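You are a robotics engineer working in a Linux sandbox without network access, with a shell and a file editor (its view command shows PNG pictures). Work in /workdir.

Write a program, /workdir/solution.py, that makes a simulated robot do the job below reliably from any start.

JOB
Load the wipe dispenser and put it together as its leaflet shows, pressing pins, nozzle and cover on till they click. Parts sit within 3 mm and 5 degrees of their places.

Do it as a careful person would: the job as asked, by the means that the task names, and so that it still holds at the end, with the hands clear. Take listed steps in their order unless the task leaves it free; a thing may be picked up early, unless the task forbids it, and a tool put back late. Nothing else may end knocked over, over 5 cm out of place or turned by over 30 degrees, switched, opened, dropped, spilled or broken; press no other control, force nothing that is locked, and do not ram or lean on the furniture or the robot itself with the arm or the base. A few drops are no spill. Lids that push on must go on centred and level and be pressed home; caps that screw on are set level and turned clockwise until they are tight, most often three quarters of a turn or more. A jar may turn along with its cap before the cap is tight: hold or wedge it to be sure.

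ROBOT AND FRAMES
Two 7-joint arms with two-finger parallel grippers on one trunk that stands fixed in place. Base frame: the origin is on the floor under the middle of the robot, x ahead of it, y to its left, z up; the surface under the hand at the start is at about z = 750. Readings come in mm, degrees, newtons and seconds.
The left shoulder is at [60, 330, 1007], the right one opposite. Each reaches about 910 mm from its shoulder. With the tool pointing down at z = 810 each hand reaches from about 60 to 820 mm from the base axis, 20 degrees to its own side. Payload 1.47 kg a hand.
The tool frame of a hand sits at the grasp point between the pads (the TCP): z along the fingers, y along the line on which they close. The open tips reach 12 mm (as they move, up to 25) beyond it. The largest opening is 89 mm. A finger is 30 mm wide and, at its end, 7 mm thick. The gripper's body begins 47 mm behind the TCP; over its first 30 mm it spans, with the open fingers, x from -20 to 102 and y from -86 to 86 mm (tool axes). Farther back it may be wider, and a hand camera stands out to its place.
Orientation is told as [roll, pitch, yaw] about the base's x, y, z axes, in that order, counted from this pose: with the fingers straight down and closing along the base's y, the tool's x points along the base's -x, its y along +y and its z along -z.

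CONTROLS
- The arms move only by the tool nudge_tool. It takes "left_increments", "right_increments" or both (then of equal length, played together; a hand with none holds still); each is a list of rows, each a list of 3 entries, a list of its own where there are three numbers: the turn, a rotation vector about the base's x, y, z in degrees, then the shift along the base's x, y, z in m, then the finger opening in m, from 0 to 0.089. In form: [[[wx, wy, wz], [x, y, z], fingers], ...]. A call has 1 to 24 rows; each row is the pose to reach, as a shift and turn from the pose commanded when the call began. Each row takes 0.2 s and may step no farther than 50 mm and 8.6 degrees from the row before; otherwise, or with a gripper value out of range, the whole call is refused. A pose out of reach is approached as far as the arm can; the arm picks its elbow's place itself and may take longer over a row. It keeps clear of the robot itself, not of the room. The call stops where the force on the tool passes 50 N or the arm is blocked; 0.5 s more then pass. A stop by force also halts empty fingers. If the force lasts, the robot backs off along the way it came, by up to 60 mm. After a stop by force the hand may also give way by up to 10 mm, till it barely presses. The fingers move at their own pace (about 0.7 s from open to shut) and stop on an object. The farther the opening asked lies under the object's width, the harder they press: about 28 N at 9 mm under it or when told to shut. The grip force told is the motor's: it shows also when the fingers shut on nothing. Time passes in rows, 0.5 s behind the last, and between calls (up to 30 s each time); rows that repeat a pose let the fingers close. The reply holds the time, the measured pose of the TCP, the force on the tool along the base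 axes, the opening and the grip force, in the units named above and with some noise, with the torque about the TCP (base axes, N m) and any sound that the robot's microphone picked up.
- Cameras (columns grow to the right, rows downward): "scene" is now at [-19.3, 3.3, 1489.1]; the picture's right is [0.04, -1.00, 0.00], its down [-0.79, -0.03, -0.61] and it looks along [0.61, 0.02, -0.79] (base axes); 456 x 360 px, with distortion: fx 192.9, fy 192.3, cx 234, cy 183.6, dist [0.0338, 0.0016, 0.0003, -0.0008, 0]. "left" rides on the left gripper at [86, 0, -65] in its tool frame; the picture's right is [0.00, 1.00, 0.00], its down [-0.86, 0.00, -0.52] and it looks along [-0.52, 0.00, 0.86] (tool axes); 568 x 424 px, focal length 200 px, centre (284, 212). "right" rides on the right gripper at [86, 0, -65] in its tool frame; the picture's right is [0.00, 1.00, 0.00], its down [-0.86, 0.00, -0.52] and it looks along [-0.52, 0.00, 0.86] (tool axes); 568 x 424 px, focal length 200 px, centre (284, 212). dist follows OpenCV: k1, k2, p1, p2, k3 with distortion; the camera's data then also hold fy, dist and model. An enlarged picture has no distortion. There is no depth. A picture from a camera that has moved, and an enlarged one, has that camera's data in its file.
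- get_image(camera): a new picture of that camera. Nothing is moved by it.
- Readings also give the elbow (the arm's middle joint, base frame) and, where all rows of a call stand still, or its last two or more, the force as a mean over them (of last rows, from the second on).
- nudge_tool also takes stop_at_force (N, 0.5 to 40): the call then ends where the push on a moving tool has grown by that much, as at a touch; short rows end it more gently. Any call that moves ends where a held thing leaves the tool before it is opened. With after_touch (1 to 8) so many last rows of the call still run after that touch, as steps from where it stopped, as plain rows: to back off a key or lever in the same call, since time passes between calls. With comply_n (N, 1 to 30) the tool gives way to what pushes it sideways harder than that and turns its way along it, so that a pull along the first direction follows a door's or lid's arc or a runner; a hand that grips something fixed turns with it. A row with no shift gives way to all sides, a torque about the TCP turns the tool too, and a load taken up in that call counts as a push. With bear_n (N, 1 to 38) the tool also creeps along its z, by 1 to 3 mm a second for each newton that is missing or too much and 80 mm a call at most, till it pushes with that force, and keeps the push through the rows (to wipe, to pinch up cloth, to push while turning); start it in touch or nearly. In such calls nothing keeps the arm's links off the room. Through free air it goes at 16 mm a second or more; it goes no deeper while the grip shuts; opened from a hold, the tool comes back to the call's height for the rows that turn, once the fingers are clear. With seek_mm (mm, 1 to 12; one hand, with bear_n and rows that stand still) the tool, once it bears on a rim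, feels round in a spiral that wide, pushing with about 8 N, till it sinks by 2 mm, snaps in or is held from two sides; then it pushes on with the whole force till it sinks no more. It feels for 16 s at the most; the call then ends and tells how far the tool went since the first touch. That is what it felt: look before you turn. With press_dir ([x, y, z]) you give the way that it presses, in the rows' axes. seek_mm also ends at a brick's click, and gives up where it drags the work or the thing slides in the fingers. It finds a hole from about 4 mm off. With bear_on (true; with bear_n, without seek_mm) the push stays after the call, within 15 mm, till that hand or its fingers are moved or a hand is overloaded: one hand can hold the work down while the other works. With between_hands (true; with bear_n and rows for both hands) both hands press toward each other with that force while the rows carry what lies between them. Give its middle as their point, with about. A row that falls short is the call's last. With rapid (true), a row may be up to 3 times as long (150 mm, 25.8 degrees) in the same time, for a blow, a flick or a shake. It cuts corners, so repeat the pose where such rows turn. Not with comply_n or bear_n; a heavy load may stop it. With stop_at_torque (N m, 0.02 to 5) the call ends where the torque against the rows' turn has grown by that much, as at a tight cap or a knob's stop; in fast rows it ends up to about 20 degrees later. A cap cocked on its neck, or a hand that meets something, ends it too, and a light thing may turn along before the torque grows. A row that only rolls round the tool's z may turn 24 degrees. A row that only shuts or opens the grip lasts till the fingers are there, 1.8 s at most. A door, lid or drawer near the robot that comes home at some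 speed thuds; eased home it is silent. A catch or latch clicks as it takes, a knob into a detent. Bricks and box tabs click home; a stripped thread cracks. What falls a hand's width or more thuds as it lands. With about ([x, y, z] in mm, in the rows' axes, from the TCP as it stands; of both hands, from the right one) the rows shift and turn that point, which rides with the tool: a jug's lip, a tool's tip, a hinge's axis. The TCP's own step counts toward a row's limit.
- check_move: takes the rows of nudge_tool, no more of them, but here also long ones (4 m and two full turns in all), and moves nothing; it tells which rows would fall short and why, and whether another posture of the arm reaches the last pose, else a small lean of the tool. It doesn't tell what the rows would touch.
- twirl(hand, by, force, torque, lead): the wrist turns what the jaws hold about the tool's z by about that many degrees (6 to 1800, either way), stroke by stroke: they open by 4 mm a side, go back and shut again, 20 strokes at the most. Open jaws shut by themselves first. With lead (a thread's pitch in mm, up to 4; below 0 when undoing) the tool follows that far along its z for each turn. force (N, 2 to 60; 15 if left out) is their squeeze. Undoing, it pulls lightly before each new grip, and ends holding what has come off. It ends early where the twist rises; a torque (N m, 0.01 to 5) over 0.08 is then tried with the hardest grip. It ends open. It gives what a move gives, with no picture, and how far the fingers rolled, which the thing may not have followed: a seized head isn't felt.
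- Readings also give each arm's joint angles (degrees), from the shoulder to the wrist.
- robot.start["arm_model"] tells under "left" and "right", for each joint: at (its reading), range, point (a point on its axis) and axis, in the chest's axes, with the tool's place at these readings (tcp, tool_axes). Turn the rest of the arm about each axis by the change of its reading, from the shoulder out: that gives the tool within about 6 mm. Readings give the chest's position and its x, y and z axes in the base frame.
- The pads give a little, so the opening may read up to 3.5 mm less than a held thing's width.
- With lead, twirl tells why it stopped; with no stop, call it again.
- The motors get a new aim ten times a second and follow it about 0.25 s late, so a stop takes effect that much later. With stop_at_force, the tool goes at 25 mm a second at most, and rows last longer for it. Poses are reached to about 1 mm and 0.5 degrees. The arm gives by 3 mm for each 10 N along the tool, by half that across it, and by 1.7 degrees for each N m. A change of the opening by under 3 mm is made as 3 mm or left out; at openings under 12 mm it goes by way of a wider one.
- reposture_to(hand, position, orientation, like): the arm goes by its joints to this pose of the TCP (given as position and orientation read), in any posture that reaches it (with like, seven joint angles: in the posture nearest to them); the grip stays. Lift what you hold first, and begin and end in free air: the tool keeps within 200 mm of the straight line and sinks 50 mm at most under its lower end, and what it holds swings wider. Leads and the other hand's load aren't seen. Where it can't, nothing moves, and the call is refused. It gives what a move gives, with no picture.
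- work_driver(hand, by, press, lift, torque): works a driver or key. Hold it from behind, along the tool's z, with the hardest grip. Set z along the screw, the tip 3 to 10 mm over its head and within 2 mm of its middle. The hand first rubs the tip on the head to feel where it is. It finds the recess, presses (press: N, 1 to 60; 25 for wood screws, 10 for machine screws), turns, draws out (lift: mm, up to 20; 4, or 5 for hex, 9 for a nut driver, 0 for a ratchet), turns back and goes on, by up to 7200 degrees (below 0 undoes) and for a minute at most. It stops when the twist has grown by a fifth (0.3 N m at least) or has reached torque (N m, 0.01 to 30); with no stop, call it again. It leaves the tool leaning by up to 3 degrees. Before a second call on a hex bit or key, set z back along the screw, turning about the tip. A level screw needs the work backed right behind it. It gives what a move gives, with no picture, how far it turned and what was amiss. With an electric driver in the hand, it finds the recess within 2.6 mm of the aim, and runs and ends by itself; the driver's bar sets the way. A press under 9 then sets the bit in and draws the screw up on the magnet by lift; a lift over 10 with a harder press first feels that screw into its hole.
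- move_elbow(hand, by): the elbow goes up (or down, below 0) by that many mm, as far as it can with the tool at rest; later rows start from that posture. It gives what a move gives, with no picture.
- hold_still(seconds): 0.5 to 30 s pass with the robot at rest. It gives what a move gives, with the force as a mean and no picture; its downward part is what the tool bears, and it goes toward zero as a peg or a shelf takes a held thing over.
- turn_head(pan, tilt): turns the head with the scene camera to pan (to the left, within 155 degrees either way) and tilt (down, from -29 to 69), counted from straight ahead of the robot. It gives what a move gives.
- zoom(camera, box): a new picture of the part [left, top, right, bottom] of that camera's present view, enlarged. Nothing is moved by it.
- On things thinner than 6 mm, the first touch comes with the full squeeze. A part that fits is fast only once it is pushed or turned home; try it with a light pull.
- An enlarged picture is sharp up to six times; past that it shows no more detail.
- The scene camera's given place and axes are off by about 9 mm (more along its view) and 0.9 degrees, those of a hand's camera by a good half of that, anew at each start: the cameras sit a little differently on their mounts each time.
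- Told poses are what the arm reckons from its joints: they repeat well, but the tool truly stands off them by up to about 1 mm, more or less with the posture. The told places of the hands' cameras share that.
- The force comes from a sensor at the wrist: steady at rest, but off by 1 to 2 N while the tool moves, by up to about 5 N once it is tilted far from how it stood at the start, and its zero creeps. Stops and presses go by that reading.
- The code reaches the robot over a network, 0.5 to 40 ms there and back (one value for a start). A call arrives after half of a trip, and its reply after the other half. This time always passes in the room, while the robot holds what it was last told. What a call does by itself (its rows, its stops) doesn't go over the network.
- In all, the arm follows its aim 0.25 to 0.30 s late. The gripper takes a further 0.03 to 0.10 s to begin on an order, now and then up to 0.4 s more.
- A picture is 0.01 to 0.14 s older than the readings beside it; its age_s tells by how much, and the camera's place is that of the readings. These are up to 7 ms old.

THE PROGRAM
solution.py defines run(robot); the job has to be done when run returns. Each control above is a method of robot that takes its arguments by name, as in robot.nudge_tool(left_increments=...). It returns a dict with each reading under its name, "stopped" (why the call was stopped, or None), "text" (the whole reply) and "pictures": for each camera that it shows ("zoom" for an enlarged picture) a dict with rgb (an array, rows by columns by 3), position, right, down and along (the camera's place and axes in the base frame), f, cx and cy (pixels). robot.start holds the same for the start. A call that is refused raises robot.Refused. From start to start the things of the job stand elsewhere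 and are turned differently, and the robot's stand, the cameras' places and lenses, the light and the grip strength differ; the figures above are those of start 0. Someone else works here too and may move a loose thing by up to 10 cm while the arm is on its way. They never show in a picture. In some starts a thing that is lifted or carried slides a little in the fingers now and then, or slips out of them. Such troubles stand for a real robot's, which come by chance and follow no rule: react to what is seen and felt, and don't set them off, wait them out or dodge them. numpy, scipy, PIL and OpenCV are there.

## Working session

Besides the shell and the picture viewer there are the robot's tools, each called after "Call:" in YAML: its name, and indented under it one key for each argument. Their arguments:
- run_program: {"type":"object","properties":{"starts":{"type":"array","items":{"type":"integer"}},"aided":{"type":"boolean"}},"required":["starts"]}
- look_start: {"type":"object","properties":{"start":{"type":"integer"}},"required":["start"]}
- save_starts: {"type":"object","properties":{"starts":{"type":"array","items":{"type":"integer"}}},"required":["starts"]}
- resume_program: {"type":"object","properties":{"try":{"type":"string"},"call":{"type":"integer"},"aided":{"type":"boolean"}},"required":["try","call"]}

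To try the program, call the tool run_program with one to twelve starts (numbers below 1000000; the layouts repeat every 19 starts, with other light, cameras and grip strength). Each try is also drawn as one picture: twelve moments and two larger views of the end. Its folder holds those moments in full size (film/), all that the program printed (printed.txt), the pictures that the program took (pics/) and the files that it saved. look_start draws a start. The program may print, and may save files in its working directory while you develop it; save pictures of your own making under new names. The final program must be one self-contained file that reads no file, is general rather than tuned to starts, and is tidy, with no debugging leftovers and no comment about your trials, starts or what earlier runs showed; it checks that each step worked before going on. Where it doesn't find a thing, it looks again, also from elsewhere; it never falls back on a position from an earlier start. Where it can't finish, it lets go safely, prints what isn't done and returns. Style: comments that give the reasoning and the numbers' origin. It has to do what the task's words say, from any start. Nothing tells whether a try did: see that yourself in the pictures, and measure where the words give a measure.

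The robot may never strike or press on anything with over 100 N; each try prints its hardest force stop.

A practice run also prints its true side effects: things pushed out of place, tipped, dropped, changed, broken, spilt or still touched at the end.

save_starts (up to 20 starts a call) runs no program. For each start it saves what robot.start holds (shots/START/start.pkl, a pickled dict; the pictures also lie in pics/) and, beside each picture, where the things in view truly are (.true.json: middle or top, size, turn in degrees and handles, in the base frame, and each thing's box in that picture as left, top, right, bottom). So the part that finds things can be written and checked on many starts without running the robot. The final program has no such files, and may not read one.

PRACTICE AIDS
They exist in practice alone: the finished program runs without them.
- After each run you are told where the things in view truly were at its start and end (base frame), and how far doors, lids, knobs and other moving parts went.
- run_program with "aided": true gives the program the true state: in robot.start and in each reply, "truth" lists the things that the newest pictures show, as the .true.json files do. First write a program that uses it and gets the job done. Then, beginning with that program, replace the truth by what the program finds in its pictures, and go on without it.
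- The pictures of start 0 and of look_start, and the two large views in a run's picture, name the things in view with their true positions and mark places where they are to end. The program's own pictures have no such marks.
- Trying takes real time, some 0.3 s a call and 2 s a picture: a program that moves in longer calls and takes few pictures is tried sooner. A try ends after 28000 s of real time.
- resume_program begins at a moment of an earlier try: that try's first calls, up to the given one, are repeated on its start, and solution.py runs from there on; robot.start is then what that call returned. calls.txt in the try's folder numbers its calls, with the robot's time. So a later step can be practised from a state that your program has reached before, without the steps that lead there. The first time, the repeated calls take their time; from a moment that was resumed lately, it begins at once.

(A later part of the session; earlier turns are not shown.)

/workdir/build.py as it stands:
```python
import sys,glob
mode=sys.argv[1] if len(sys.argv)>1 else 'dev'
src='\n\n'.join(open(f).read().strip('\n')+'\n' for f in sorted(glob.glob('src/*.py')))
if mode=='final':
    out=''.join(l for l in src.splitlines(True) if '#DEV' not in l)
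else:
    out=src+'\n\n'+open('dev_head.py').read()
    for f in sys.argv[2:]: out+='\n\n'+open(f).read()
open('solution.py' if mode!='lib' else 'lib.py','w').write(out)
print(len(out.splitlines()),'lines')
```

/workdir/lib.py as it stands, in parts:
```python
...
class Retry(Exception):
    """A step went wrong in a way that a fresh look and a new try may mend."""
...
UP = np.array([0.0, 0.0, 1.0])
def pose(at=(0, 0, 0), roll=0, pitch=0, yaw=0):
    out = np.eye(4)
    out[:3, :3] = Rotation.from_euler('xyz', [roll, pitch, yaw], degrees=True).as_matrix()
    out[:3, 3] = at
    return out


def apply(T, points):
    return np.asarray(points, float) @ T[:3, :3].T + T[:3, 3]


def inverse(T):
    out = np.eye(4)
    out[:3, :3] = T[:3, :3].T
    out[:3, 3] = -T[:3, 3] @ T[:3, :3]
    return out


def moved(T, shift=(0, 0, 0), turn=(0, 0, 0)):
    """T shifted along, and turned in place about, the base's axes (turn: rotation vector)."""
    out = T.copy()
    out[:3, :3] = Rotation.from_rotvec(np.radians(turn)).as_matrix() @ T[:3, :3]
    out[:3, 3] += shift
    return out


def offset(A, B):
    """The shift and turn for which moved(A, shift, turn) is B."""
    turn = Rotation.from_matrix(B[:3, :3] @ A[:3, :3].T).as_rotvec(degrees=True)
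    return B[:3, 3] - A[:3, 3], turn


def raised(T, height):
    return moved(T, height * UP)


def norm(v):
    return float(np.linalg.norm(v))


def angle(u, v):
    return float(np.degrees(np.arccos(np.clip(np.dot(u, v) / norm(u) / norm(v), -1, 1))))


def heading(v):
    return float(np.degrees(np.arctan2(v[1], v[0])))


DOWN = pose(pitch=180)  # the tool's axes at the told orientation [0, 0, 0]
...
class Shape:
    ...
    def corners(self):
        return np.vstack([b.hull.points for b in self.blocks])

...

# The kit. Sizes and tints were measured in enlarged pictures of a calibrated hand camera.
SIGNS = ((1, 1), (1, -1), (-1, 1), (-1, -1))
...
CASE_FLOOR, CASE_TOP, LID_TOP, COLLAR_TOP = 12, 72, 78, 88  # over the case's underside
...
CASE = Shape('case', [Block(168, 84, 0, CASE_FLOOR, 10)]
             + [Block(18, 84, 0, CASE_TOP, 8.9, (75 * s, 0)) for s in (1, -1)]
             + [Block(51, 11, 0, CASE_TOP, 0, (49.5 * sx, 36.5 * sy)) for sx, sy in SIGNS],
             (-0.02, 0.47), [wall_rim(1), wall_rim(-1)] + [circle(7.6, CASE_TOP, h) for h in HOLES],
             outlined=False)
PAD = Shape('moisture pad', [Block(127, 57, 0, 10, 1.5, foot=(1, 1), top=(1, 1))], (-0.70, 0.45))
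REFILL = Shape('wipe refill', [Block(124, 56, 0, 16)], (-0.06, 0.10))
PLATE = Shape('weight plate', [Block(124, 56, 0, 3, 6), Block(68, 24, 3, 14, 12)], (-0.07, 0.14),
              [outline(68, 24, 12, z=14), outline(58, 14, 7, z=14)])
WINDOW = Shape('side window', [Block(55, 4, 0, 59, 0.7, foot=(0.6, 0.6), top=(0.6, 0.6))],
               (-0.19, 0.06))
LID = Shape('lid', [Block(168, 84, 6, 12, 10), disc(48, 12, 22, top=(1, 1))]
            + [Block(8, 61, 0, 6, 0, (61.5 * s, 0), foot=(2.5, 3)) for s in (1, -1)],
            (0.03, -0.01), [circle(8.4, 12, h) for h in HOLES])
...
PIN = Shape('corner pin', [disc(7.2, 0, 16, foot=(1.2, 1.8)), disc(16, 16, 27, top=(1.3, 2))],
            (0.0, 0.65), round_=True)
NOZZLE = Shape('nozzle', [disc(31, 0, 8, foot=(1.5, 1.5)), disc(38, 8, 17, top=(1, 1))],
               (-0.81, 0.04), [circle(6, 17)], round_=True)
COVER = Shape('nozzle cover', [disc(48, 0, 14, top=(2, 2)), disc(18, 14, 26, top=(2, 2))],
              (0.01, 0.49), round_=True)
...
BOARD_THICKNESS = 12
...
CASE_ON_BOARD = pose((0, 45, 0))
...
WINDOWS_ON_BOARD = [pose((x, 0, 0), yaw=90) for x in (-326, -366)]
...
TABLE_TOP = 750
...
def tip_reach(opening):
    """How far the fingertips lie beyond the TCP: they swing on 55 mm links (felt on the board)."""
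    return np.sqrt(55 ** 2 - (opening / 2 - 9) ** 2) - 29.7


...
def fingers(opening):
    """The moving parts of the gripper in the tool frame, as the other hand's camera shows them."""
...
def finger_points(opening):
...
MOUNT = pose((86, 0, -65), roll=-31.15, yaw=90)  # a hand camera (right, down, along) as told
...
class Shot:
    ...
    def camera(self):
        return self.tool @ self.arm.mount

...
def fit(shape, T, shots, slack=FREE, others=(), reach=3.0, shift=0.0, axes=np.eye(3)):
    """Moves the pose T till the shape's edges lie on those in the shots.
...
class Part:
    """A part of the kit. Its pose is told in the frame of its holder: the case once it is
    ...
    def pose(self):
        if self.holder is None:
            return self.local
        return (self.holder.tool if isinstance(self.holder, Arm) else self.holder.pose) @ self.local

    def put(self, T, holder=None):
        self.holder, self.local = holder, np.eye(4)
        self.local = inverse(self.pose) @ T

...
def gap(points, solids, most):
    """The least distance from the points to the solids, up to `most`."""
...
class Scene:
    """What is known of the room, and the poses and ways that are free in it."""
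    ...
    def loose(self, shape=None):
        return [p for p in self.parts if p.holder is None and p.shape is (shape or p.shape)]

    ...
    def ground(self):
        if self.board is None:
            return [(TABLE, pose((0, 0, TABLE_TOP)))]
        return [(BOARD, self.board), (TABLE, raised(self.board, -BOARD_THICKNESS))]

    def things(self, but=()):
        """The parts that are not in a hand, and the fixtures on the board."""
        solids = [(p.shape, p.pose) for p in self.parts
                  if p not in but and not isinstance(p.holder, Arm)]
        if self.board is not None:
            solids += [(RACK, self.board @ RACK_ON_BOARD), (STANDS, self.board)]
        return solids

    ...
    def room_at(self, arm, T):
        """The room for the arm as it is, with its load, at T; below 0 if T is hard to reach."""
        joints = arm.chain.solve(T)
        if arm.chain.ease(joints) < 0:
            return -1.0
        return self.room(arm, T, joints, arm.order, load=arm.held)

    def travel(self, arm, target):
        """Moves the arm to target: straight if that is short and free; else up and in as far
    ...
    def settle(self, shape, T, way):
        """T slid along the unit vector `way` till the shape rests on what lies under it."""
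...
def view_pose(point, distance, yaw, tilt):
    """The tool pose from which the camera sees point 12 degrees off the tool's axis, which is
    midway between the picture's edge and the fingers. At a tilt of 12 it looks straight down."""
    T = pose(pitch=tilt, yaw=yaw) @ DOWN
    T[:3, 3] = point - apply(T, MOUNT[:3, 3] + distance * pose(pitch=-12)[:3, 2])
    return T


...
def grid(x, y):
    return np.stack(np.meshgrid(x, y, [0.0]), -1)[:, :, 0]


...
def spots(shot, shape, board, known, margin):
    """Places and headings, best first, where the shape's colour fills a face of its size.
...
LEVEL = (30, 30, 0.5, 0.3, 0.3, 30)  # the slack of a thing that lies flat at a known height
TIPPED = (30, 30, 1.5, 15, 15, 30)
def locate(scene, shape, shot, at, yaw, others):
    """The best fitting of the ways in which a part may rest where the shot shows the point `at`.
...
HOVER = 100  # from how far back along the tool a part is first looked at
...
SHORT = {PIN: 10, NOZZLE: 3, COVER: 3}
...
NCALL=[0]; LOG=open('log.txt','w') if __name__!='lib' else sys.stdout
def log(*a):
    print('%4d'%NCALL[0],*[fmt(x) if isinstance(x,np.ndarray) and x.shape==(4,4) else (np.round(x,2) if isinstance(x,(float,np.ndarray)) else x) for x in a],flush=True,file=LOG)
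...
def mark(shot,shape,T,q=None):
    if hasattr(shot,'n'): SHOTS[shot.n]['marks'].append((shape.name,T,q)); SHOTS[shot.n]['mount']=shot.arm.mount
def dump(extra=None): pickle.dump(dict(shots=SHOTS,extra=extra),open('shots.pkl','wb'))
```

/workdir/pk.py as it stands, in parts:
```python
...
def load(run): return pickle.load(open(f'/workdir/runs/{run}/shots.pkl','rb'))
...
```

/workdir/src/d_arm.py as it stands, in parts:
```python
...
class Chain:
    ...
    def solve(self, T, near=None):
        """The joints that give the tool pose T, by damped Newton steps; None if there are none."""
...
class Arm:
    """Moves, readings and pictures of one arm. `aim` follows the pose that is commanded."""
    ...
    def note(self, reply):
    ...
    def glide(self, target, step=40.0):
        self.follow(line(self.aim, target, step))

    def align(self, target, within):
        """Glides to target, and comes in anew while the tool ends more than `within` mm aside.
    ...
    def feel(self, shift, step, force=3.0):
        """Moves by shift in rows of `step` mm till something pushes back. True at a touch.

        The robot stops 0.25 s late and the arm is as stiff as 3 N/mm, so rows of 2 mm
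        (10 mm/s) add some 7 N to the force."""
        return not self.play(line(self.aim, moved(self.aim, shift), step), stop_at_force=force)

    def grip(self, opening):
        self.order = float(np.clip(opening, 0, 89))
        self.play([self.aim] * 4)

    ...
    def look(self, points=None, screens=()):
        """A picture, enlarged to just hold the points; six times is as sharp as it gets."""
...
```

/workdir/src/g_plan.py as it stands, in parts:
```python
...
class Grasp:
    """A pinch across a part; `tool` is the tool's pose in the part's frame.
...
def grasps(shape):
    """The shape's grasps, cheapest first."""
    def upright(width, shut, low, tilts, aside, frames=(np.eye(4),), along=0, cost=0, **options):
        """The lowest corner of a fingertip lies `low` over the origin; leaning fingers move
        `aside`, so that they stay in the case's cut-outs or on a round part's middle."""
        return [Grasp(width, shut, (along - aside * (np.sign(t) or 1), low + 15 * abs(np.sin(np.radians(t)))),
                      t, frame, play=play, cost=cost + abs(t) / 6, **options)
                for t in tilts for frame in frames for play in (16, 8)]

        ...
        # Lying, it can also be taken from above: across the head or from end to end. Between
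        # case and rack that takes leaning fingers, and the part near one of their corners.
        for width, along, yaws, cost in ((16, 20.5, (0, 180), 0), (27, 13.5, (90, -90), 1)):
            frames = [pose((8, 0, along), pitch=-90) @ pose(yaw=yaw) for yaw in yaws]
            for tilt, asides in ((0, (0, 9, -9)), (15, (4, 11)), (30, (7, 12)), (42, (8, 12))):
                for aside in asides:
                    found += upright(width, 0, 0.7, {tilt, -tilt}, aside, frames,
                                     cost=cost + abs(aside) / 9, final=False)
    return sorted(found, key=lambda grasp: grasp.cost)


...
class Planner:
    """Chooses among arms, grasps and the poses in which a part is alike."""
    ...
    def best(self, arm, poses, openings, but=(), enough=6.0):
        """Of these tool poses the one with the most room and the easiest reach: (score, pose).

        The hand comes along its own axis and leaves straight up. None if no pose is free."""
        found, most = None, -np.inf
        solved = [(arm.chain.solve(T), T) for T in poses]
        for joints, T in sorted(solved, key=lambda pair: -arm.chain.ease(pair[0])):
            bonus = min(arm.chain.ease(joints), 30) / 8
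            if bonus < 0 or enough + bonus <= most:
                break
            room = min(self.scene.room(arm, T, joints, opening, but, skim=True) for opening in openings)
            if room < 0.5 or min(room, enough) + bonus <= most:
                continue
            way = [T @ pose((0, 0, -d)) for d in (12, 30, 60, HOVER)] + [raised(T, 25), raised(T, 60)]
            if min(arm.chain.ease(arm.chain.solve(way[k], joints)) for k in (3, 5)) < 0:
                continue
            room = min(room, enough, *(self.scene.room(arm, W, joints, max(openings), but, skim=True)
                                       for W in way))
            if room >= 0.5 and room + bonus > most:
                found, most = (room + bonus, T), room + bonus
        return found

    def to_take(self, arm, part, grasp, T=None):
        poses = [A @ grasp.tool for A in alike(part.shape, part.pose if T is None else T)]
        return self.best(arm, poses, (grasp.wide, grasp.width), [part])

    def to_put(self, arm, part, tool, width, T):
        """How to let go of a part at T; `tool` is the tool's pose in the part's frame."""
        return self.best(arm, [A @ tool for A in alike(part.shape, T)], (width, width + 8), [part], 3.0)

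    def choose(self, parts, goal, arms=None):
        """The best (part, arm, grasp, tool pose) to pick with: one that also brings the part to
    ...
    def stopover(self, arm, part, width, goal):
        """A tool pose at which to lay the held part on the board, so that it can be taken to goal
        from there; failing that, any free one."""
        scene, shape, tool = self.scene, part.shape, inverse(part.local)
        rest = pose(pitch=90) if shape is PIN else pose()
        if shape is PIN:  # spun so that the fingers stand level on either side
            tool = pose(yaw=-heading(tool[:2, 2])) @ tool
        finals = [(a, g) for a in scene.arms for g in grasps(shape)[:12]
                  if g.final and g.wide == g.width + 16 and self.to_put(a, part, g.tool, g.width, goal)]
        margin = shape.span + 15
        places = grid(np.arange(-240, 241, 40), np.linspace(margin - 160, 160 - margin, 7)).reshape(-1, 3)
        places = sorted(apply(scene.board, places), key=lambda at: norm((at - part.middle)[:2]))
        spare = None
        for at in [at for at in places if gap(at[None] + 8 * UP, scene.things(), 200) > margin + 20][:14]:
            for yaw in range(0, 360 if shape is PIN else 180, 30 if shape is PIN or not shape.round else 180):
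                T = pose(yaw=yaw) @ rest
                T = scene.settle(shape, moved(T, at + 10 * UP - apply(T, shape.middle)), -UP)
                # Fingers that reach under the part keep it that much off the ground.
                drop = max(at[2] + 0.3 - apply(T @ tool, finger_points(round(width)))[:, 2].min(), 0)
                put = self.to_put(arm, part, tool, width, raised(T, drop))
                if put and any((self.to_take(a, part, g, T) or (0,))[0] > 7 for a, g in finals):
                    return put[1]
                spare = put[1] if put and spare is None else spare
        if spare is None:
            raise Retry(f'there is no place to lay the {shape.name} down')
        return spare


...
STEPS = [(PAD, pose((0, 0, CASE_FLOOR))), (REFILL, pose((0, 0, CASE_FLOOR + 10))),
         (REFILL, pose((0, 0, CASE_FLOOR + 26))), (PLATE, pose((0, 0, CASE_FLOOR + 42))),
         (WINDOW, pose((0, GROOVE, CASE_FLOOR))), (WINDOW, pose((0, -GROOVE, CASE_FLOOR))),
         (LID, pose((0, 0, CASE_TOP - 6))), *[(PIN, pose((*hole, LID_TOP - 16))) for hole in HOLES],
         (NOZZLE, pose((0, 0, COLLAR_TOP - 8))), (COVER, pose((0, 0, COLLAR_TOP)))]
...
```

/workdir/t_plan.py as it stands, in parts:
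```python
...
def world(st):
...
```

```bash
cd /workdir; python3 - <<'E'
p='src/g_plan.py'; s=open(p).read()
old=s[s.index("    def upright("):s.index("    return sorted(found")]
new='''    def upright(width, shut, low, leans, frames=(np.eye(4),), cost=0, final=True):
        """leans: pairs of a tilt, taken both ways, and how far the fingertips then move aside to
        stay in the case's cut-outs or on the part. Their lowest corner lies `low` over the origin."""
        return [Grasp(width, shut, (-aside, low + 15 * abs(np.sin(np.radians(tilt)))), tilt, frame,
                      play=play, cost=cost + abs(tilt) / 8 + abs(aside) / 9, final=final)
                for tilt, aside in sorted({(s * t, s * a) for t, a in leans for s in (1, -1)})
                for frame in frames for play in (16, 8)]

    slight, steep = ((0, 0), (10, 5)), ((0, 0), (15, 10), (25, 10))
    # Sponge, wipes and rubber are squeezed with a few newtons only, by aiming just under their width.
    if shape is PAD or shape is REFILL:
        width, shut, low = (57, 51, 2.5) if shape is PAD else (56, 52, 4)
        found = upright(width, shut, low, slight)
        found += upright(width, shut, low, steep, [pose((x, 0, 0)) for x in (-30, 0, 30)], final=False)
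    elif shape is PLATE:
        found = upright(24, 0, 4.5, (*slight, (20, 5)))
    elif shape is WINDOW:
        found = upright(4, 0, 46, slight)
    elif shape is LID:
        found = upright(48, 0, 13.5, steep, [pose(yaw=yaw) for yaw in range(0, 180, 15)])
    elif shape is NOZZLE:
        found = upright(38, 33, 9.5, steep)
    elif shape is COVER:
        found = upright(18, 0, 15.5, steep)
    else:
        # A pin lies with its x axis down, 8 mm over the ground. To go in, it is held by the head
        # with fingers that lean by 30 to 45 degrees, and so keep off both the ground and the lid.
        found = [Grasp(16, 0, end, tilt, play=play, cost=cost) for play in (16, 8)
                 for end, tilt, cost in (((-4.6, 15), -37, 0), ((-3.2, 15), -45, 0.5), ((-5.7, 15), -30, 1))]
        # Standing on its head, it is taken by the shank, at an angle that lets it be laid down.
        found += [Grasp(7.2, 0, end, tilt, twin=tilt < -135, play=play, cost=1, final=False)
                  for play in (16, 8) for end, tilt in (((5, 3), -125), ((-1, 6), -145))]
        # Lying, it can also be taken from above: across the head or from end to end. Between
        # case and rack that takes leaning fingers, and the pin near one of their corners.
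        leans = ((0, 0), (0, 10), (15, 4), (15, 12), (30, 7), (30, 13), (42, 8), (42, 13))
        for width, along, yaws, cost in ((16, 20.5, (0, 180), 0), (27, 13.5, (90, -90), 1)):
            frames = [pose((8, 0, along), pitch=-90) @ pose(yaw=yaw) for yaw in yaws]
            found += upright(width, 0, 0.7, leans, frames, cost, final=False)
'''
s=s.replace(old,new)
s=s.replace("solved = [(arm.chain.solve(T), T) for T in poses]","solved = [(arm.chain.solve(T), T) for T in poses if T[2, 2] < -0.4]")
open(p,'w').write(s)
E
python3 build.py lib; cat > t1.py <<'E'
from t_plan import *
for st,at in [(0,(30,-132)),(16,(25,-111)),(4,(28,-113)),(2,(24,-239)),(8,(-32,44)),(6,(45,128))][int(sys.argv[1])::2]:
    sc,case=world(st); pl=Planner(sc)
    for sh,seat in STEPS[:7]: sc.loose(sh)[0].put(case.pose@seat,case)
    c=sc.board[:3,3]+(*at,8); pin=min(sc.loose(PIN),key=lambda p:norm(p.middle-c))
    for p,(sh,seat) in zip([p for p in sc.loose(PIN) if p is not pin],STEPS[7:]): p.put(case.pose@seat,case)
    o=[]; t0=time.time()
    for h in range(0,360,30):
        A=pose(pitch=90,yaw=h); pin.put(moved(A,c-apply(A,PIN.middle)))
        if gap(apply(pin.pose,PIN.corners),sc.things([pin]),5)<0: o.append('x'); continue
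        try:
            part,arm,g,T=pl.choose([pin],raised(case.pose@STEPS[10][1],10)); o.append('%s%.0f(%.0f)'%(arm.side[0],g.cost,pl.to_take(arm,pin,g)[0]))
        except Retry: o.append('FAIL')
    print(st,' '.join(o),'%.0fs'%(time.time()-t0))
E
export OMP_NUM_THREADS=1; python3 t1.py 0 & python3 t1.py 1; wait; python3 - <<'E'
import json
for s in (0,1,4,15,16,14,2,5):
    t=json.load(open(f'/workdir/shots/{s}/pics/000_scene.true.json'))['things']
    b=[x for x in t if 'board' in x['name']][0]['centre']
    print(s,[(x['centre'][0]-b[0],x['centre'][1]-b[1],x['yaw']) for x in t if x['name']=='corner pin' and x['centre'][0]-b[0]>0 and x['centre'][1]-b[1]>-250])
E
```

```text
1140 lines
16 l2(9) FAIL FAIL l1(9) FAIL l2(5) l2(2) l0(5) l0(6) r0(6) r2(7) l2(5) 27s
2 r0(8) r1(8) FAIL r2(8) FAIL FAIL r1(6) FAIL FAIL r2(8) FAIL r1(8) 26s
6 l1(10) r2(10) l0(9) l0(9) l0(6) r0(10) l1(10) r2(10) l2(9) l0(10) r2(8) l2(10) 12s
0 r2(10) l5(10) l1(7) r0(9) l6(10) l1(9) r2(10) l0(5) l1(7) r3(7) r2(6) l1(9) 18s
4 l1(9) r8(4) FAIL l1(10) FAIL l2(6) l2(4) l0(8) l1(10) r0(5) r2(7) l2(6) 29s
8 r1(9) l5(5) r3(8) l3(2) r0(8) r0(8) l0(6) l0(8) l3(7) r1(9) l6(8) r5(5) 25s
0 [(30.0, -132.0, 21.0)]
1 [(28.0, -132.0, 43.0)]
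4 [(28.0, -113.0, 30.0)]
15 [(28.0, -126.0, 50.0)]
16 [(25.0, -111.0, -120.0)]
14 [(8.0, -120.0, -131.0)]
2 [(24.0, -239.0, -71.0)]
5 []
```

```bash
cd /workdir; python3 - <<'E'
p='src/g_plan.py'; s=open(p).read()
s=s.replace("""        for width, along, yaws, cost in ((16, 20.5, (0, 180), 0), (27, 13.5, (90, -90), 1)):
""","""        for width, along, yaws, cost in ((16, 20.5, (0, 180), 0), (27, 13.5, (90, -90), 1),
                                         (18, 20.5, (22, -22, 158, -158), 5)):
""")
s=s.replace("""            found += upright(width, 0, 0.7, leans, frames, cost, final=False)
""","""            found += upright(width, 0, 0.7, leans, frames, cost, final=False)
        shank = [pose((8, 0, -0.5), pitch=-90) @ pose(yaw=yaw) for yaw in (0, 180)]
        found += upright(7.2, 0, 0.7, [(0, 0)], shank, 2, final=False)
""")
s=s.replace("finger_points(round(width)))[:, 2].min(), 0)","finger_points(round(width + 8)))[:, 2].min(), 0)")
open(p,'w').write(s)
E
python3 build.py lib; export OMP_NUM_THREADS=1; sed -i 's/,(8,(-32,44)),(6,(45,128))//' t1.py; python3 t1.py 0 & python3 t1.py 1; wait
```

```text
1143 lines
0 r2(10) l5(10) l1(7) r0(9) r4(10) l1(9) r2(10) l0(5) l1(7) r2(10) r2(6) l1(9) 18s
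4 l1(9) r8(4) l2(10) l1(10) l6(6) l2(6) l2(4) l0(8) l1(10) r0(5) r2(7) l2(6) 30s
16 l2(9) FAIL l2(9) l1(9) l7(4) l2(5) l2(2) l0(5) l0(6) r0(6) r2(7) l2(5) 29s
2 r0(8) r1(8) r8(5) r2(8) FAIL r2(8) r2(8) r2(8) FAIL r2(8) r8(5) r1(8) 26s
```

```bash
cd /workdir; cat > src/h_eyes.py <<'E'
# ---------------------------------------------------------------- looking around

def around(shape, T, margin):
    """The corners of a box round the shape, `margin` mm wider on each side."""
    return apply(T, shape.middle + np.array(list(itertools.product((-1, 1), repeat=3))) * (shape.size / 2 + margin))


class Eyes:
    """Takes the hand cameras where they are needed, and keeps the scene up to date."""

    def __init__(self, scene):
        self.scene, self.case, self.active = scene, None, None

    def park(self, arm):
        """Takes a hand up and back, out of the other's way."""
        side = np.sign(arm.chain.shoulder[1])
        self.scene.travel(arm, pose((350, side * 350, 1040), yaw=side * 60) @ DOWN)

    def go(self, arm, T):
        """Only one hand is out at a time."""
        if self.active not in (None, arm):
            self.park(self.active)
        self.active = arm
        self.scene.travel(arm, T)

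    def view(self, arm, point, distance, yaws, tilts=(12, -5, 28, -22, 40)):
        """Aims the camera at a point, from the first free one of these sides. False if none is."""
        side = np.sign(arm.chain.shoulder[1])
        for tilt, yaw in itertools.product(tilts, yaws):
            T = view_pose(point, distance, side * yaw, tilt)
            if self.scene.room_at(arm, T) > 10:
                self.go(arm, T)
                return True
        return False

    def fit_case(self, shot, T, turns=(0,)):
        """Fits the case in a shot of a camera that may sit up to 18 mm off along its view."""
        sight = shot.camera[:3, 3] - apply(T, CASE.middle)
        best = (T, 0.0)
        for turn, depth in itertools.product(turns, (0, -6, 6, -12, 12, -18, 18)):
            guess = moved(T, depth * sight / norm(sight), turn * UP)
            best = max(best, fit(CASE, guess, [shot], (30, 30, 30, 1, 1, 8), shift=22, reach=4),
                       key=lambda result: result[1])
            if best[1] > 0.9:
                break
        mark(shot, CASE, *best)  #DEV
        return best

    def find_case(self):
        """Looks for the empty case from high above, and takes the board to lie under it."""
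        arm = self.scene.arms[0]
        for x, y, yaw in ((480, 30, 25), (560, 100, 90), (480, -100, 150)):
            below = pose((x, y, TABLE_TOP + BOARD_THICKNESS), yaw=-90)
            if not self.view(arm, below[:3, 3], 470, (yaw, yaw + 20)):
                continue
            for at, yaw in spots(arm.look(), CASE, below, [], 140):
                T = pose((*at[:2], below[2, 3]), yaw=yaw)
                T, share = self.fit_case(arm.look(around(CASE, T, 35)), T, (0, -10, 10))
                if share > 0.7:
                    self.case = Part(CASE, T)
                    self.scene.parts.append(self.case)
                    return self.set_board(pose((*T[:2, 3], below[2, 3]), yaw=heading(T[:3, 0])))
        raise Retry('the case is not to be seen')

    def set_board(self, case):
        """The case looks the same from both ends; the board's y axis points away from the robot."""
        self.case.put(case if case[0, 1] > 0 else case @ pose(yaw=180))
        self.scene.board = self.case.pose @ inverse(CASE_ON_BOARD)

    def calibrate(self, arm):
        """The cameras sit some millimetres off their told places, more than the fits allow.
        Six slanting views of the case from all round show by how much."""
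        views = []
        for k, (yaw, tilts) in enumerate(((25, (-25, -12, 35)), (70, (-22, 35, -10)), (110, (25, 12, -10)),
                                          (150, (-22, 40, 28)), (195, (40, 28, -10)), (235, (-22, 35, 12)))):
            if self.view(arm, self.case.middle, 240, (yaw,), tilts):
                shot = arm.look(around(CASE, self.case.pose, 22))
                T, share = self.fit_case(shot, self.case.pose)
                if share > 0.7:
                    views.append((shot, T))
        if len(views) >= 4:
            case, scatter = calibrate(arm, views)
            log('calibrated', arm.side, len(views), case, scatter, inverse(MOUNT) @ arm.mount)  #DEV
            if scatter < 0.5:
                return case
        arm.mount = MOUNT
        raise Retry(f'the {arm.side} camera does not see the case clearly')

    def prepare(self):
        for arm in self.scene.arms:
            self.park(arm)
        self.find_case()
        cases = [self.calibrate(arm) for arm in self.scene.arms]
        self.set_board(moved(cases[0], *np.divide(offset(*cases), 2)))

    def survey(self, wanted):
        """Finds the loose parts anew: `wanted` lists their shapes. Looks on till all are found."""
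        scene = self.scene
        scene.parts = [p for p in scene.parts if p.holder is not None or p is self.case]
        places = [(200, -20, 370, 25), (-200, -20, 370, 25), (0, -110, 300, 90), (0, 130, 300, 200),
                  *[(x, y, 270, 120) for x in (310, 130, -130, -310) for y in (-110, 90)]]
        if self.active is scene.arms[0]:
            places[:2] = places[1::-1]
        for x, y, distance, yaw in places:
            missing = [s for s in dict.fromkeys(wanted) if len(scene.loose(s)) < wanted.count(s)]
            if not missing:
                break
            point = apply(scene.board, (x, y, 0))
            arm = min(scene.arms, key=lambda a: norm(a.chain.shoulder - point))
            if self.view(arm, point, distance, (yaw, yaw + 20, yaw + 50, yaw + 80)):
                shot = arm.look(point + 0.6 * distance * grid((-1, 1), (-1, 1)).reshape(-1, 3))
                for shape in sorted(missing, key=lambda s: (s is PLATE, -s.span)):
                    self.search(arm, shot, shape, wanted.count(shape))

    def search(self, arm, shot, shape, count):
        """Adds the parts of a shape that the shot shows to the scene, up to `count` in all."""
        scene = self.scene
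        for at, yaw in spots(shot, shape, scene.board, [(p.shape, p.pose) for p in scene.parts], 40):
            if len(scene.loose(shape)) >= count:
                break
            T, share = locate(scene, shape, shot, at, yaw, scene.things())
            mark(shot, shape, T, share)  #DEV
            if 0.55 < share < 0.9:  # an enlarged picture settles the doubt
                close = arm.look(around(shape, T, 15))
                T, share = locate(scene, shape, close, at, heading(T[:3, 0]), scene.things())
                mark(close, shape, T, share)  #DEV
            if share > 0.6 and gap(apply(T, [shape.middle]), scene.things(), 5) > 2:
                scene.parts.append(Part(shape, T))
                log('found', shape.name, T, share)  #DEV
E
cat > src/i_job.py <<'E'
# ---------------------------------------------------------------- the job

class Job:
    def __init__(self, robot):
        self.arms = [Arm(robot, side) for side in ('left', 'right')]
        self.scene = Scene(self.arms)
        self.eyes, self.planner = Eyes(self.scene), Planner(self.scene)
        self.lid = None

    @property
    def case(self):
        return self.eyes.case

    def others(self, *but):
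        return [(p.shape, p.pose) for p in self.scene.parts if p not in but]

    def track(self, arm):
        """Measures anew where the case stands: by its rim or, once that is on, by the lid."""
        top = self.lid or self.case
        shot = arm.look(around(top.shape, top.pose, 8))
        seat = inverse(self.case.pose) @ top.pose
        level = pose((*self.case.pose[:2, 3], self.scene.board[2, 3]), yaw=heading(self.case.pose[:3, 0]))
        T, share = fit(top.shape, level @ seat, [shot], (5, 5, 1.5, 0.3, 0.3, 3), self.others(top, self.case), shift=5)
        mark(shot, top.shape, T, share)  #DEV
        log('track', T @ inverse(seat), share)  #DEV
        if share > 0.55:
            self.case.put(T @ inverse(seat))
        return share > 0.55

    def pick(self, shape, goal):
        scene, planner = self.scene, self.planner
        part, arm, grasp, T = planner.choose(scene.loose(shape), goal)
        for _ in range(3):
            log('pick', shape.name, arm.side, T @ DOWN, grasp.width, grasp.wide, grasp.final)  #DEV
            arm.order = grasp.wide
            self.eyes.go(arm, T @ pose((0, 0, -HOVER)))
            others = scene.things([part])
            far = arm.look(around(shape, part.pose, 14))
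            slack = LEVEL if shape is not WINDOW else (10, 10, 0.5, 2, 2, 3)
            if angle(part.pose[:3, 2], UP) % 90 > 3 and abs(part.pose[2, 2]) > 0.1 and shape is not WINDOW:
                slack = TIPPED
            P, share = fit(shape, part.pose, [far], slack, others, shift=8)
            mark(far, shape, P, share)  #DEV
            log('far', P, share)  #DEV
            if share < 0.5:
                raise Retry(f'the {shape.name} is not where it was')
            part.put(P)
            before = (arm, T)
            part, arm, grasp, T = planner.choose([part], goal, [arm])
            if norm(offset(before[1], T)[1]) < 20:
                break
        arm.order = grasp.wide
        self.eyes.go(arm, T @ pose((0, 0, -28)))
        near = arm.look(around(shape, part.pose, 6))
        P, share = fit(shape, part.pose, [near, far], np.maximum(slack, (0, 0, 1.5, 0, 0, 0)), others, reach=2)
        mark(near, shape, P, share)  #DEV
        log('near', P, share)  #DEV
        if share < 0.45:
            raise Retry(f'the {shape.name} is not where it was')
        T = P @ inverse(part.pose) @ T
        part.put(P)
        arm.align(T @ pose((0, 0, -20)), 1.0)
        if arm.feel(20 * T[:3, 2], 3, 4.0):
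            log('touch at pick', offset(arm.tool, T)[0])  #DEV
            if norm(offset(arm.tool, T)[0]) > 3:
                arm.glide(arm.aim @ pose((0, 0, -40)))
                raise Retry(f'the fingers met something beside the {shape.name}')
        arm.grip(grasp.shut)
        log('gripped', arm.opening, arm.squeeze, offset(arm.tool, T)[0])  #DEV
        if not grasp.width - 5 < arm.opening < grasp.width + 3:
            arm.grip(grasp.wide)
            arm.glide(raised(arm.aim, 40))
            raise Retry(f'the fingers missed the {shape.name}')
        part.holder, part.local, arm.held = arm, inverse(grasp.tool), part
        arm.glide(raised(arm.aim, 40), 10)
        return arm, grasp

    def in_hand(self, arm):
        """Measures how the part lies between the fingers."""
        part = arm.held
        shot = arm.look(around(part.shape, part.pose, 6))
        T, share = fit(part.shape, part.pose, [shot], (1.5, 1, 1.5, 1, 3, 1), shift=3, axes=arm.tool[:3, :3])
        mark(shot, part.shape, T, share)  #DEV
        log('in hand', inverse(arm.tool) @ T @ inverse(part.local), 'shift', offset(part.pose, T)[0], share)  #DEV
        if share > 0.5:
            part.put(T, arm)

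    def release(self, arm, width):
        part = arm.held
        part.put(part.pose)
        arm.held = None
        arm.grip(max(width + 8, 14))
        arm.glide(raised(arm.aim, 70), 15)
        return part

    def insert(self, arm, grasp, seat):
        part, shape = arm.held, arm.held.shape
        short = SHORT.get(shape, 0)
        put = self.planner.to_put(arm, part, inverse(part.local), grasp.width, raised(self.case.pose @ seat, short))
        if not put:
            return False
        seat = raised(inverse(self.case.pose) @ put[1] @ part.local, -short)
        top = CASE_TOP if self.lid is None else LID_TOP if shape is PIN else COLLAR_TOP + 9 * (shape is COVER)
        clear = top + 4 - seat[2, 3]

        def target(height):
            return self.case.pose @ raised(seat, height) @ inverse(part.local)

        T = target(clear + 30)
        self.eyes.go(arm, moved(T, -T[:3, 0] * (40, 40, 0)))
        self.in_hand(arm)
        self.track(arm)
        arm.glide(target(clear + 6))
        if shape in (WINDOW, PIN, NOZZLE, COVER):
            self.in_hand(arm)
            self.track(arm)
        arm.align(target(clear), 0.35 if shape in (WINDOW, PIN) else 0.8)
        log('aligned', offset(arm.tool, target(clear))[0])  #DEV
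        touched = arm.feel(-(clear - short + 2 * (shape is not PIN)) * UP, 2)
        log('lowered', shape.name, touched, offset(target(0), arm.tool)[0], arm.force)  #DEV
        self.release(arm, grasp.width)
        part.put(self.case.pose @ seat, self.case)
        if shape is LID:
            self.lid = part
        self.track(arm)
        shot = arm.look(around(shape, part.pose, 8))
        T, share = fit(shape, raised(part.pose, short), [shot], (3, 3, 6, 3, 3, 3), self.others(part), shift=4)
        mark(shot, shape, T, share)  #DEV
        log('check', inverse(self.case.pose) @ T, share, 'seat', seat)  #DEV
        if short:
            self.press(arm, part)
        return True

    def press(self, arm, part):
        top = apply(part.pose, (0, 0, part.shape.size[2] + SHORT[part.shape] + 8))
        poses = [pose(top, yaw=yaw) @ DOWN @ pose((0, 0, -tip_reach(0))) for yaw in range(0, 360, 20)]
        for arm in sorted(self.arms, key=lambda a: a is not arm):
            found = self.planner.best(arm, poses, (0,), [part])
            if found:
                break
        else:
            raise Retry(f'the {part.shape.name} cannot be reached')
        T = found[1]
        arm.order = 0
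        self.eyes.go(arm, raised(T, 10))
        arm.align(T, 0.8)
        zero = arm.force
        home = T[2, 3] - SHORT[part.shape] - 8
        arm.feel(-(SHORT[part.shape] + 11) * UP, 2)
        log('touch over home', arm.tool[2, 3] - home)  #DEV
        outward = (T[:3, 3] - arm.chain.shoulder) * (1, 1, 0)
        outward /= norm(outward)
        for _ in range(30):
            force = arm.force - zero
            log('press', arm.tool[2, 3] - home, force, offset(T, arm.tool)[0][:2], arm.text[-200:] if 'lick' in arm.text else '')  #DEV
            if force[2] > 38:
                break
            arm.play([moved(arm.aim, (*(force[:2] / 8), -1.5))] * 3)
        arm.glide(raised(T, 40))
        arm.grip(30)

    def step(self, shape, seat):
        for _ in range(3):
            goal = raised(self.case.pose @ seat, SHORT.get(shape, 0))
            arm, grasp = self.pick(shape, goal)
            if grasp.final and self.insert(arm, grasp, seat):
                return
            T = self.planner.stopover(arm, arm.held, grasp.width, goal)
            self.eyes.go(arm, raised(T, 25))
            arm.feel(-25 * UP, 3)
            part = self.release(arm, grasp.width)
            rest = pose(pitch=90, yaw=heading(part.pose[:3, 2])) if shape is PIN else pose(yaw=heading(part.pose[:3, 0]))
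            part.put(self.scene.settle(shape, moved(rest, part.middle - apply(rest, shape.middle)), -UP))
            log('staged', part.pose)  #DEV
E
cat > x_run.py <<'E'
def save(job,k):
    robot=job.arms[0].robot
    for a in job.arms: a.robot=None
    class P(pickle.Pickler):
        def persistent_id(s,o): return o.name if isinstance(o,Shape) else None
    st=dict(arms=[dict(mount=a.mount,aim=a.aim,order=a.order) for a in job.arms],board=job.scene.board,
        parts=[(p.shape.name,p.local,p.holder is not None) for p in job.scene.parts],active=job.eyes.active and job.eyes.active.side,k=k,ncall=NCALL[0],start={x:v for x,v in START[0].items() if x!='truth'} if k==0 else None)
    pickle.dump(st,open('state%02d.pkl'%k,'wb'))
    for a in job.arms: a.robot=robot
    log('STATE',k)
START=[None]
def restore(robot,path,k):
    st=pickle.load(open(f'{path}/state{k:02d}.pkl','rb')); first=pickle.load(open(f'{path}/state00.pkl','rb'))['start']
    class R: start=first
    job=Job(R); now=robot.hold_still(seconds=0.5); START[0]=first
    SH={v.name:v for v in globals().values() if isinstance(v,Shape)}
    for a,d in zip(job.arms,st['arms']): a.robot=robot; a.note(now); a.__dict__.update(d)
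    job.scene.board=st['board']
    for n,T,inside in st['parts']:
        p=Part(SH[n],T); job.scene.parts.append(p)
        if n=='case': job.eyes.case=p
        if inside: p.holder=job.eyes.case
        if inside and n=='lid': job.lid=p
    job.eyes.active={a.side:a for a in job.arms}.get(st['active']); NCALL[0]=st['ncall']+1
    return job
RESUME=None; LAST=13
def run(robot):
    try:
        if RESUME: job=restore(robot,*RESUME); k0=RESUME[1]
        else:
            START[0]=robot.start; job=Job(robot); k0=0
            job.eyes.prepare()
            job.eyes.survey([s for s,_ in STEPS if s is not WINDOW])
            job.scene.parts+=[Part(WINDOW,job.scene.board@W) for W in WINDOWS_ON_BOARD]
        for k,(shape,seat) in list(enumerate(STEPS))[k0:LAST]:
            save(job,k); job.step(shape,seat)
        for a in job.arms: job.eyes.park(a)
    except Exception: traceback.print_exc(file=LOG); print('CRASH')
    log('real',time.time()-T0); dump()
E
python3 build.py dev x_run.py
```

```text
1491 lines
```

Call:
run_program:
  starts: [3]
  aided: true

```text
start 3: the program ran to its end; ended at 156 s after 117 calls; force stops 0; side effects: wd pin1 on the floor; picture: runs/014_start3/film.png
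truly, at the start (base frame, mm): moisture pad middle [560.0, 175.0, 775.0], turned -90.0 degrees; wipe refill middle [335.0, 313.0, 770.0], turned 40.0 degrees; wipe refill middle [345.0, 130.0, 770.0], turned -14.0 degrees; weight plate middle [344.0, -142.0, 769.0], turned 24.0 degrees; side window middle [455.0, 326.0, 792.0], turned 0.0 degrees; side window middle [455.0, 286.0, 792.0], turned 0.0 degrees; dispenser lid middle [525.0, -242.0, 773.0], turned -95.0 degrees; corner pin middle [345.0, -27.0, 770.0], turned 129.0 degrees; corner pin middle [295.0, -355.0, 770.0], turned 85.0 degrees; corner pin middle [387.0, -233.0, 770.0], turned 117.0 degrees; corner pin middle [468.0, -408.0, 770.0], turned 119.0 degrees; nozzle middle [321.0, -253.0, 770.0], turned 146.0 degrees; nozzle cover middle [408.0, -405.0, 775.0], turned -128.0 degrees; dispenser case middle [500.0, -40.0, 798.0], turned -90.0 degrees; dispenser parts board middle [455.0, -40.0, 764.0], turned -90.0 degrees; dispenser leaflet middle [721.0, 0.0, 883.0], turned -90.0 degrees
truly, at the end (base frame, mm): moisture pad middle [502.0, -40.0, 779.0], turned -90.0 degrees; wipe refill middle [335.0, 313.0, 770.0], turned 40.0 degrees; wipe refill middle [345.0, 130.0, 770.0], turned -14.0 degrees; weight plate middle [344.0, -142.0, 769.0], turned 24.0 degrees; side window middle [455.0, 325.0, 792.0], turned 0.0 degrees; side window middle [455.0, 285.0, 792.0], turned 0.0 degrees; dispenser lid middle [525.0, -242.0, 773.0], turned -95.0 degrees; corner pin middle [344.0, -28.0, 770.0], turned -141.0 degrees; corner pin middle [219.0, -434.0, 13.0], turned -44.0 degrees; corner pin middle [385.0, -234.0, 770.0], turned -153.0 degrees; corner pin middle [466.0, -409.0, 770.0], turned -152.0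 degrees; nozzle middle [321.0, -253.0, 770.0], turned 146.0 degrees; nozzle cover middle [408.0, -405.0, 775.0], turned -128.0 degrees; dispenser parts board middle [455.0, -40.0, 764.0], turned -90.0 degrees; dispenser case middle [500.0, -40.0, 798.0], turned -90.0 degrees; dispenser leaflet middle [721.0, 0.0, 883.0], turned -90.0 degrees
truly, parts that move: navy bottle lid turns from 0 (shut) to 150 (open) degrees: -0 at the start, -0 to -0 on the way, -0 at the end
CRASH
```

```bash
cd /workdir; grep -v '     \. ' runs/014_start3/log.txt | cut -c1-220; tail -22 runs/014_start3/log.txt | cut -c1-220 | grep '     \. '
```

```text
  26 calibrated left 6 [500.1 -39.9 761.8 | 0.0 0.0 -90.2] 0.14 [10.8 1.2 -4.1 | -0.1 -0.1 0.2]
  43 calibrated right 5 [499.8 -40.1 762.7 | 0.0 0.0 -90.0] 0.21 [2.3 -6.4 10.1 | -0.2 0.2 -0.2]
  46 found lid [525.1 -242.0 762.4 | -0.0 0.0 85.3] 0.94
  47 found nozzle cover [407.8 -405.1 762.4 | -0.0 0.0 -90.1] 0.98
  48 found nozzle [320.8 -253.1 762.2 | -0.0 -0.0 -90.1] 0.91
  49 found corner pin [296.2 -341.5 770.2 | -0.2 90.0 -94.3] 0.91
  49 found corner pin [461.4 -396.1 770.2 | -178.1 90.0 121.6] 1.0
  50 found corner pin [380.3 -221.3 770.2 | -173.3 90.0 125.5] 1.0
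  51 found corner pin [336.6 -16.3 770.2 | -169.6 90.0 139.6] 0.97
  51 found weight plate [343.9 -142.1 762.2 | -0.0 0.0 23.5] 0.9
  57 found moisture pad [560.0 174.6 769.7 | -0.1 -0.0 -90.1] 0.98
  57 found wipe refill [345.4 130.1 762.0 | -0.0 -0.0 -14.1] 1.0
  93 STATE 0
  93 pick moisture pad left [560.1 174.6 793.9 | 0.1 0.0 89.9] 57 73 True
  95 far [560.3 175.2 769.1 | -0.2 -0.1 -90.1] 1.0
  97 near [560.2 175.6 768.8 | -0.2 -0.0 -90.1] 0.92
 100 gripped 53.2 7.1 [-0.55  0.42 -0.6 ]
 105 in hand [-0.1 2.2 -0.7 | 0.0 0.6 0.4] shift [-2.17 -0.13  0.68] 0.84
 106 track [500.0 -39.9 761.8 | -0.0 -0.0 -90.2] 0.98
 108 aligned [-0.17  0.21  0.2 ]
 110 lowered moisture pad True [ 0.38 -0.1   0.2 ] [-0.3  0.  -0.1]
 113 track [500.1 -39.9 761.8 | -0.0 -0.1 -90.2] 0.99
 114 check [-0.5 2.5 10.6 | -0.2 -0.4 -179.9] 0.95 seat [-0.0 0.0 12.0 | 0.0 0.0 180.0]
 114 STATE 1
 114 pick wipe refill left [345.4 130.1 787.9 | 0.0 0.0 165.9] 56 72 True
 117 far [345.2 130.2 761.7 | -0.1 -0.1 -14.0] 0.46
Traceback (most recent call last):
  File "solution.py", line 1488, in run
    save(job,k); job.step(shape,seat)
                 ~~~~~~~~^^^^^^^^^^^^
  File "solution.py", line 1419, in step
    arm, grasp = self.pick(shape, goal)
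                 ~~~~~~~~~^^^^^^^^^^^^^
  File "solution.py", line 1300, in pick
    raise Retry(f'the {shape.name} is not where it was')
<run_path>.Retry: the wipe refill is not where it was
 117 real 155.21
 110      . l 11 {'stop_at_force': 3.0} [502.6 -40.1 797.6 | 0.0 -0.7 90.4] F [-0.3  0.  -0.1] w 53.2 6.9 q [40, 32, 0, 101, -1, 47, -49] stopped in row 11 (left hand): the force on the tool changed by as much as was ask
 111      . l 4  [502.7 -40.1 797.7 | 0.0 -0.7 90.4] F [-0.37  0.    0.13] w 64.8 0.1 q [40, 32, 0, 101, -1, 47, -49] 
 112      . l 7  [502.0 -39.8 868.4 | 0.0 -0.6 90.4] F [-0.23  0.07  0.2 ] w 64.8 0.2 q [39, 26, 1, 98, -1, 56, -49] 
 115      . l 0 reposture [345.1 130.7 888.0 | 0.2 0.3 165.8] F [-0.4  0.3  0.1] w 64.8 0.1 q [34, -18, 0, 149, 0, 48, 20] 
 116      . l 3  [345.4 130.4 887.9 | 0.2 0.3 165.7] F [-0.14  0.17  0.12] w 71.6 0.2 q [34, -17, 0, 149, 0, 48, 20] 
```

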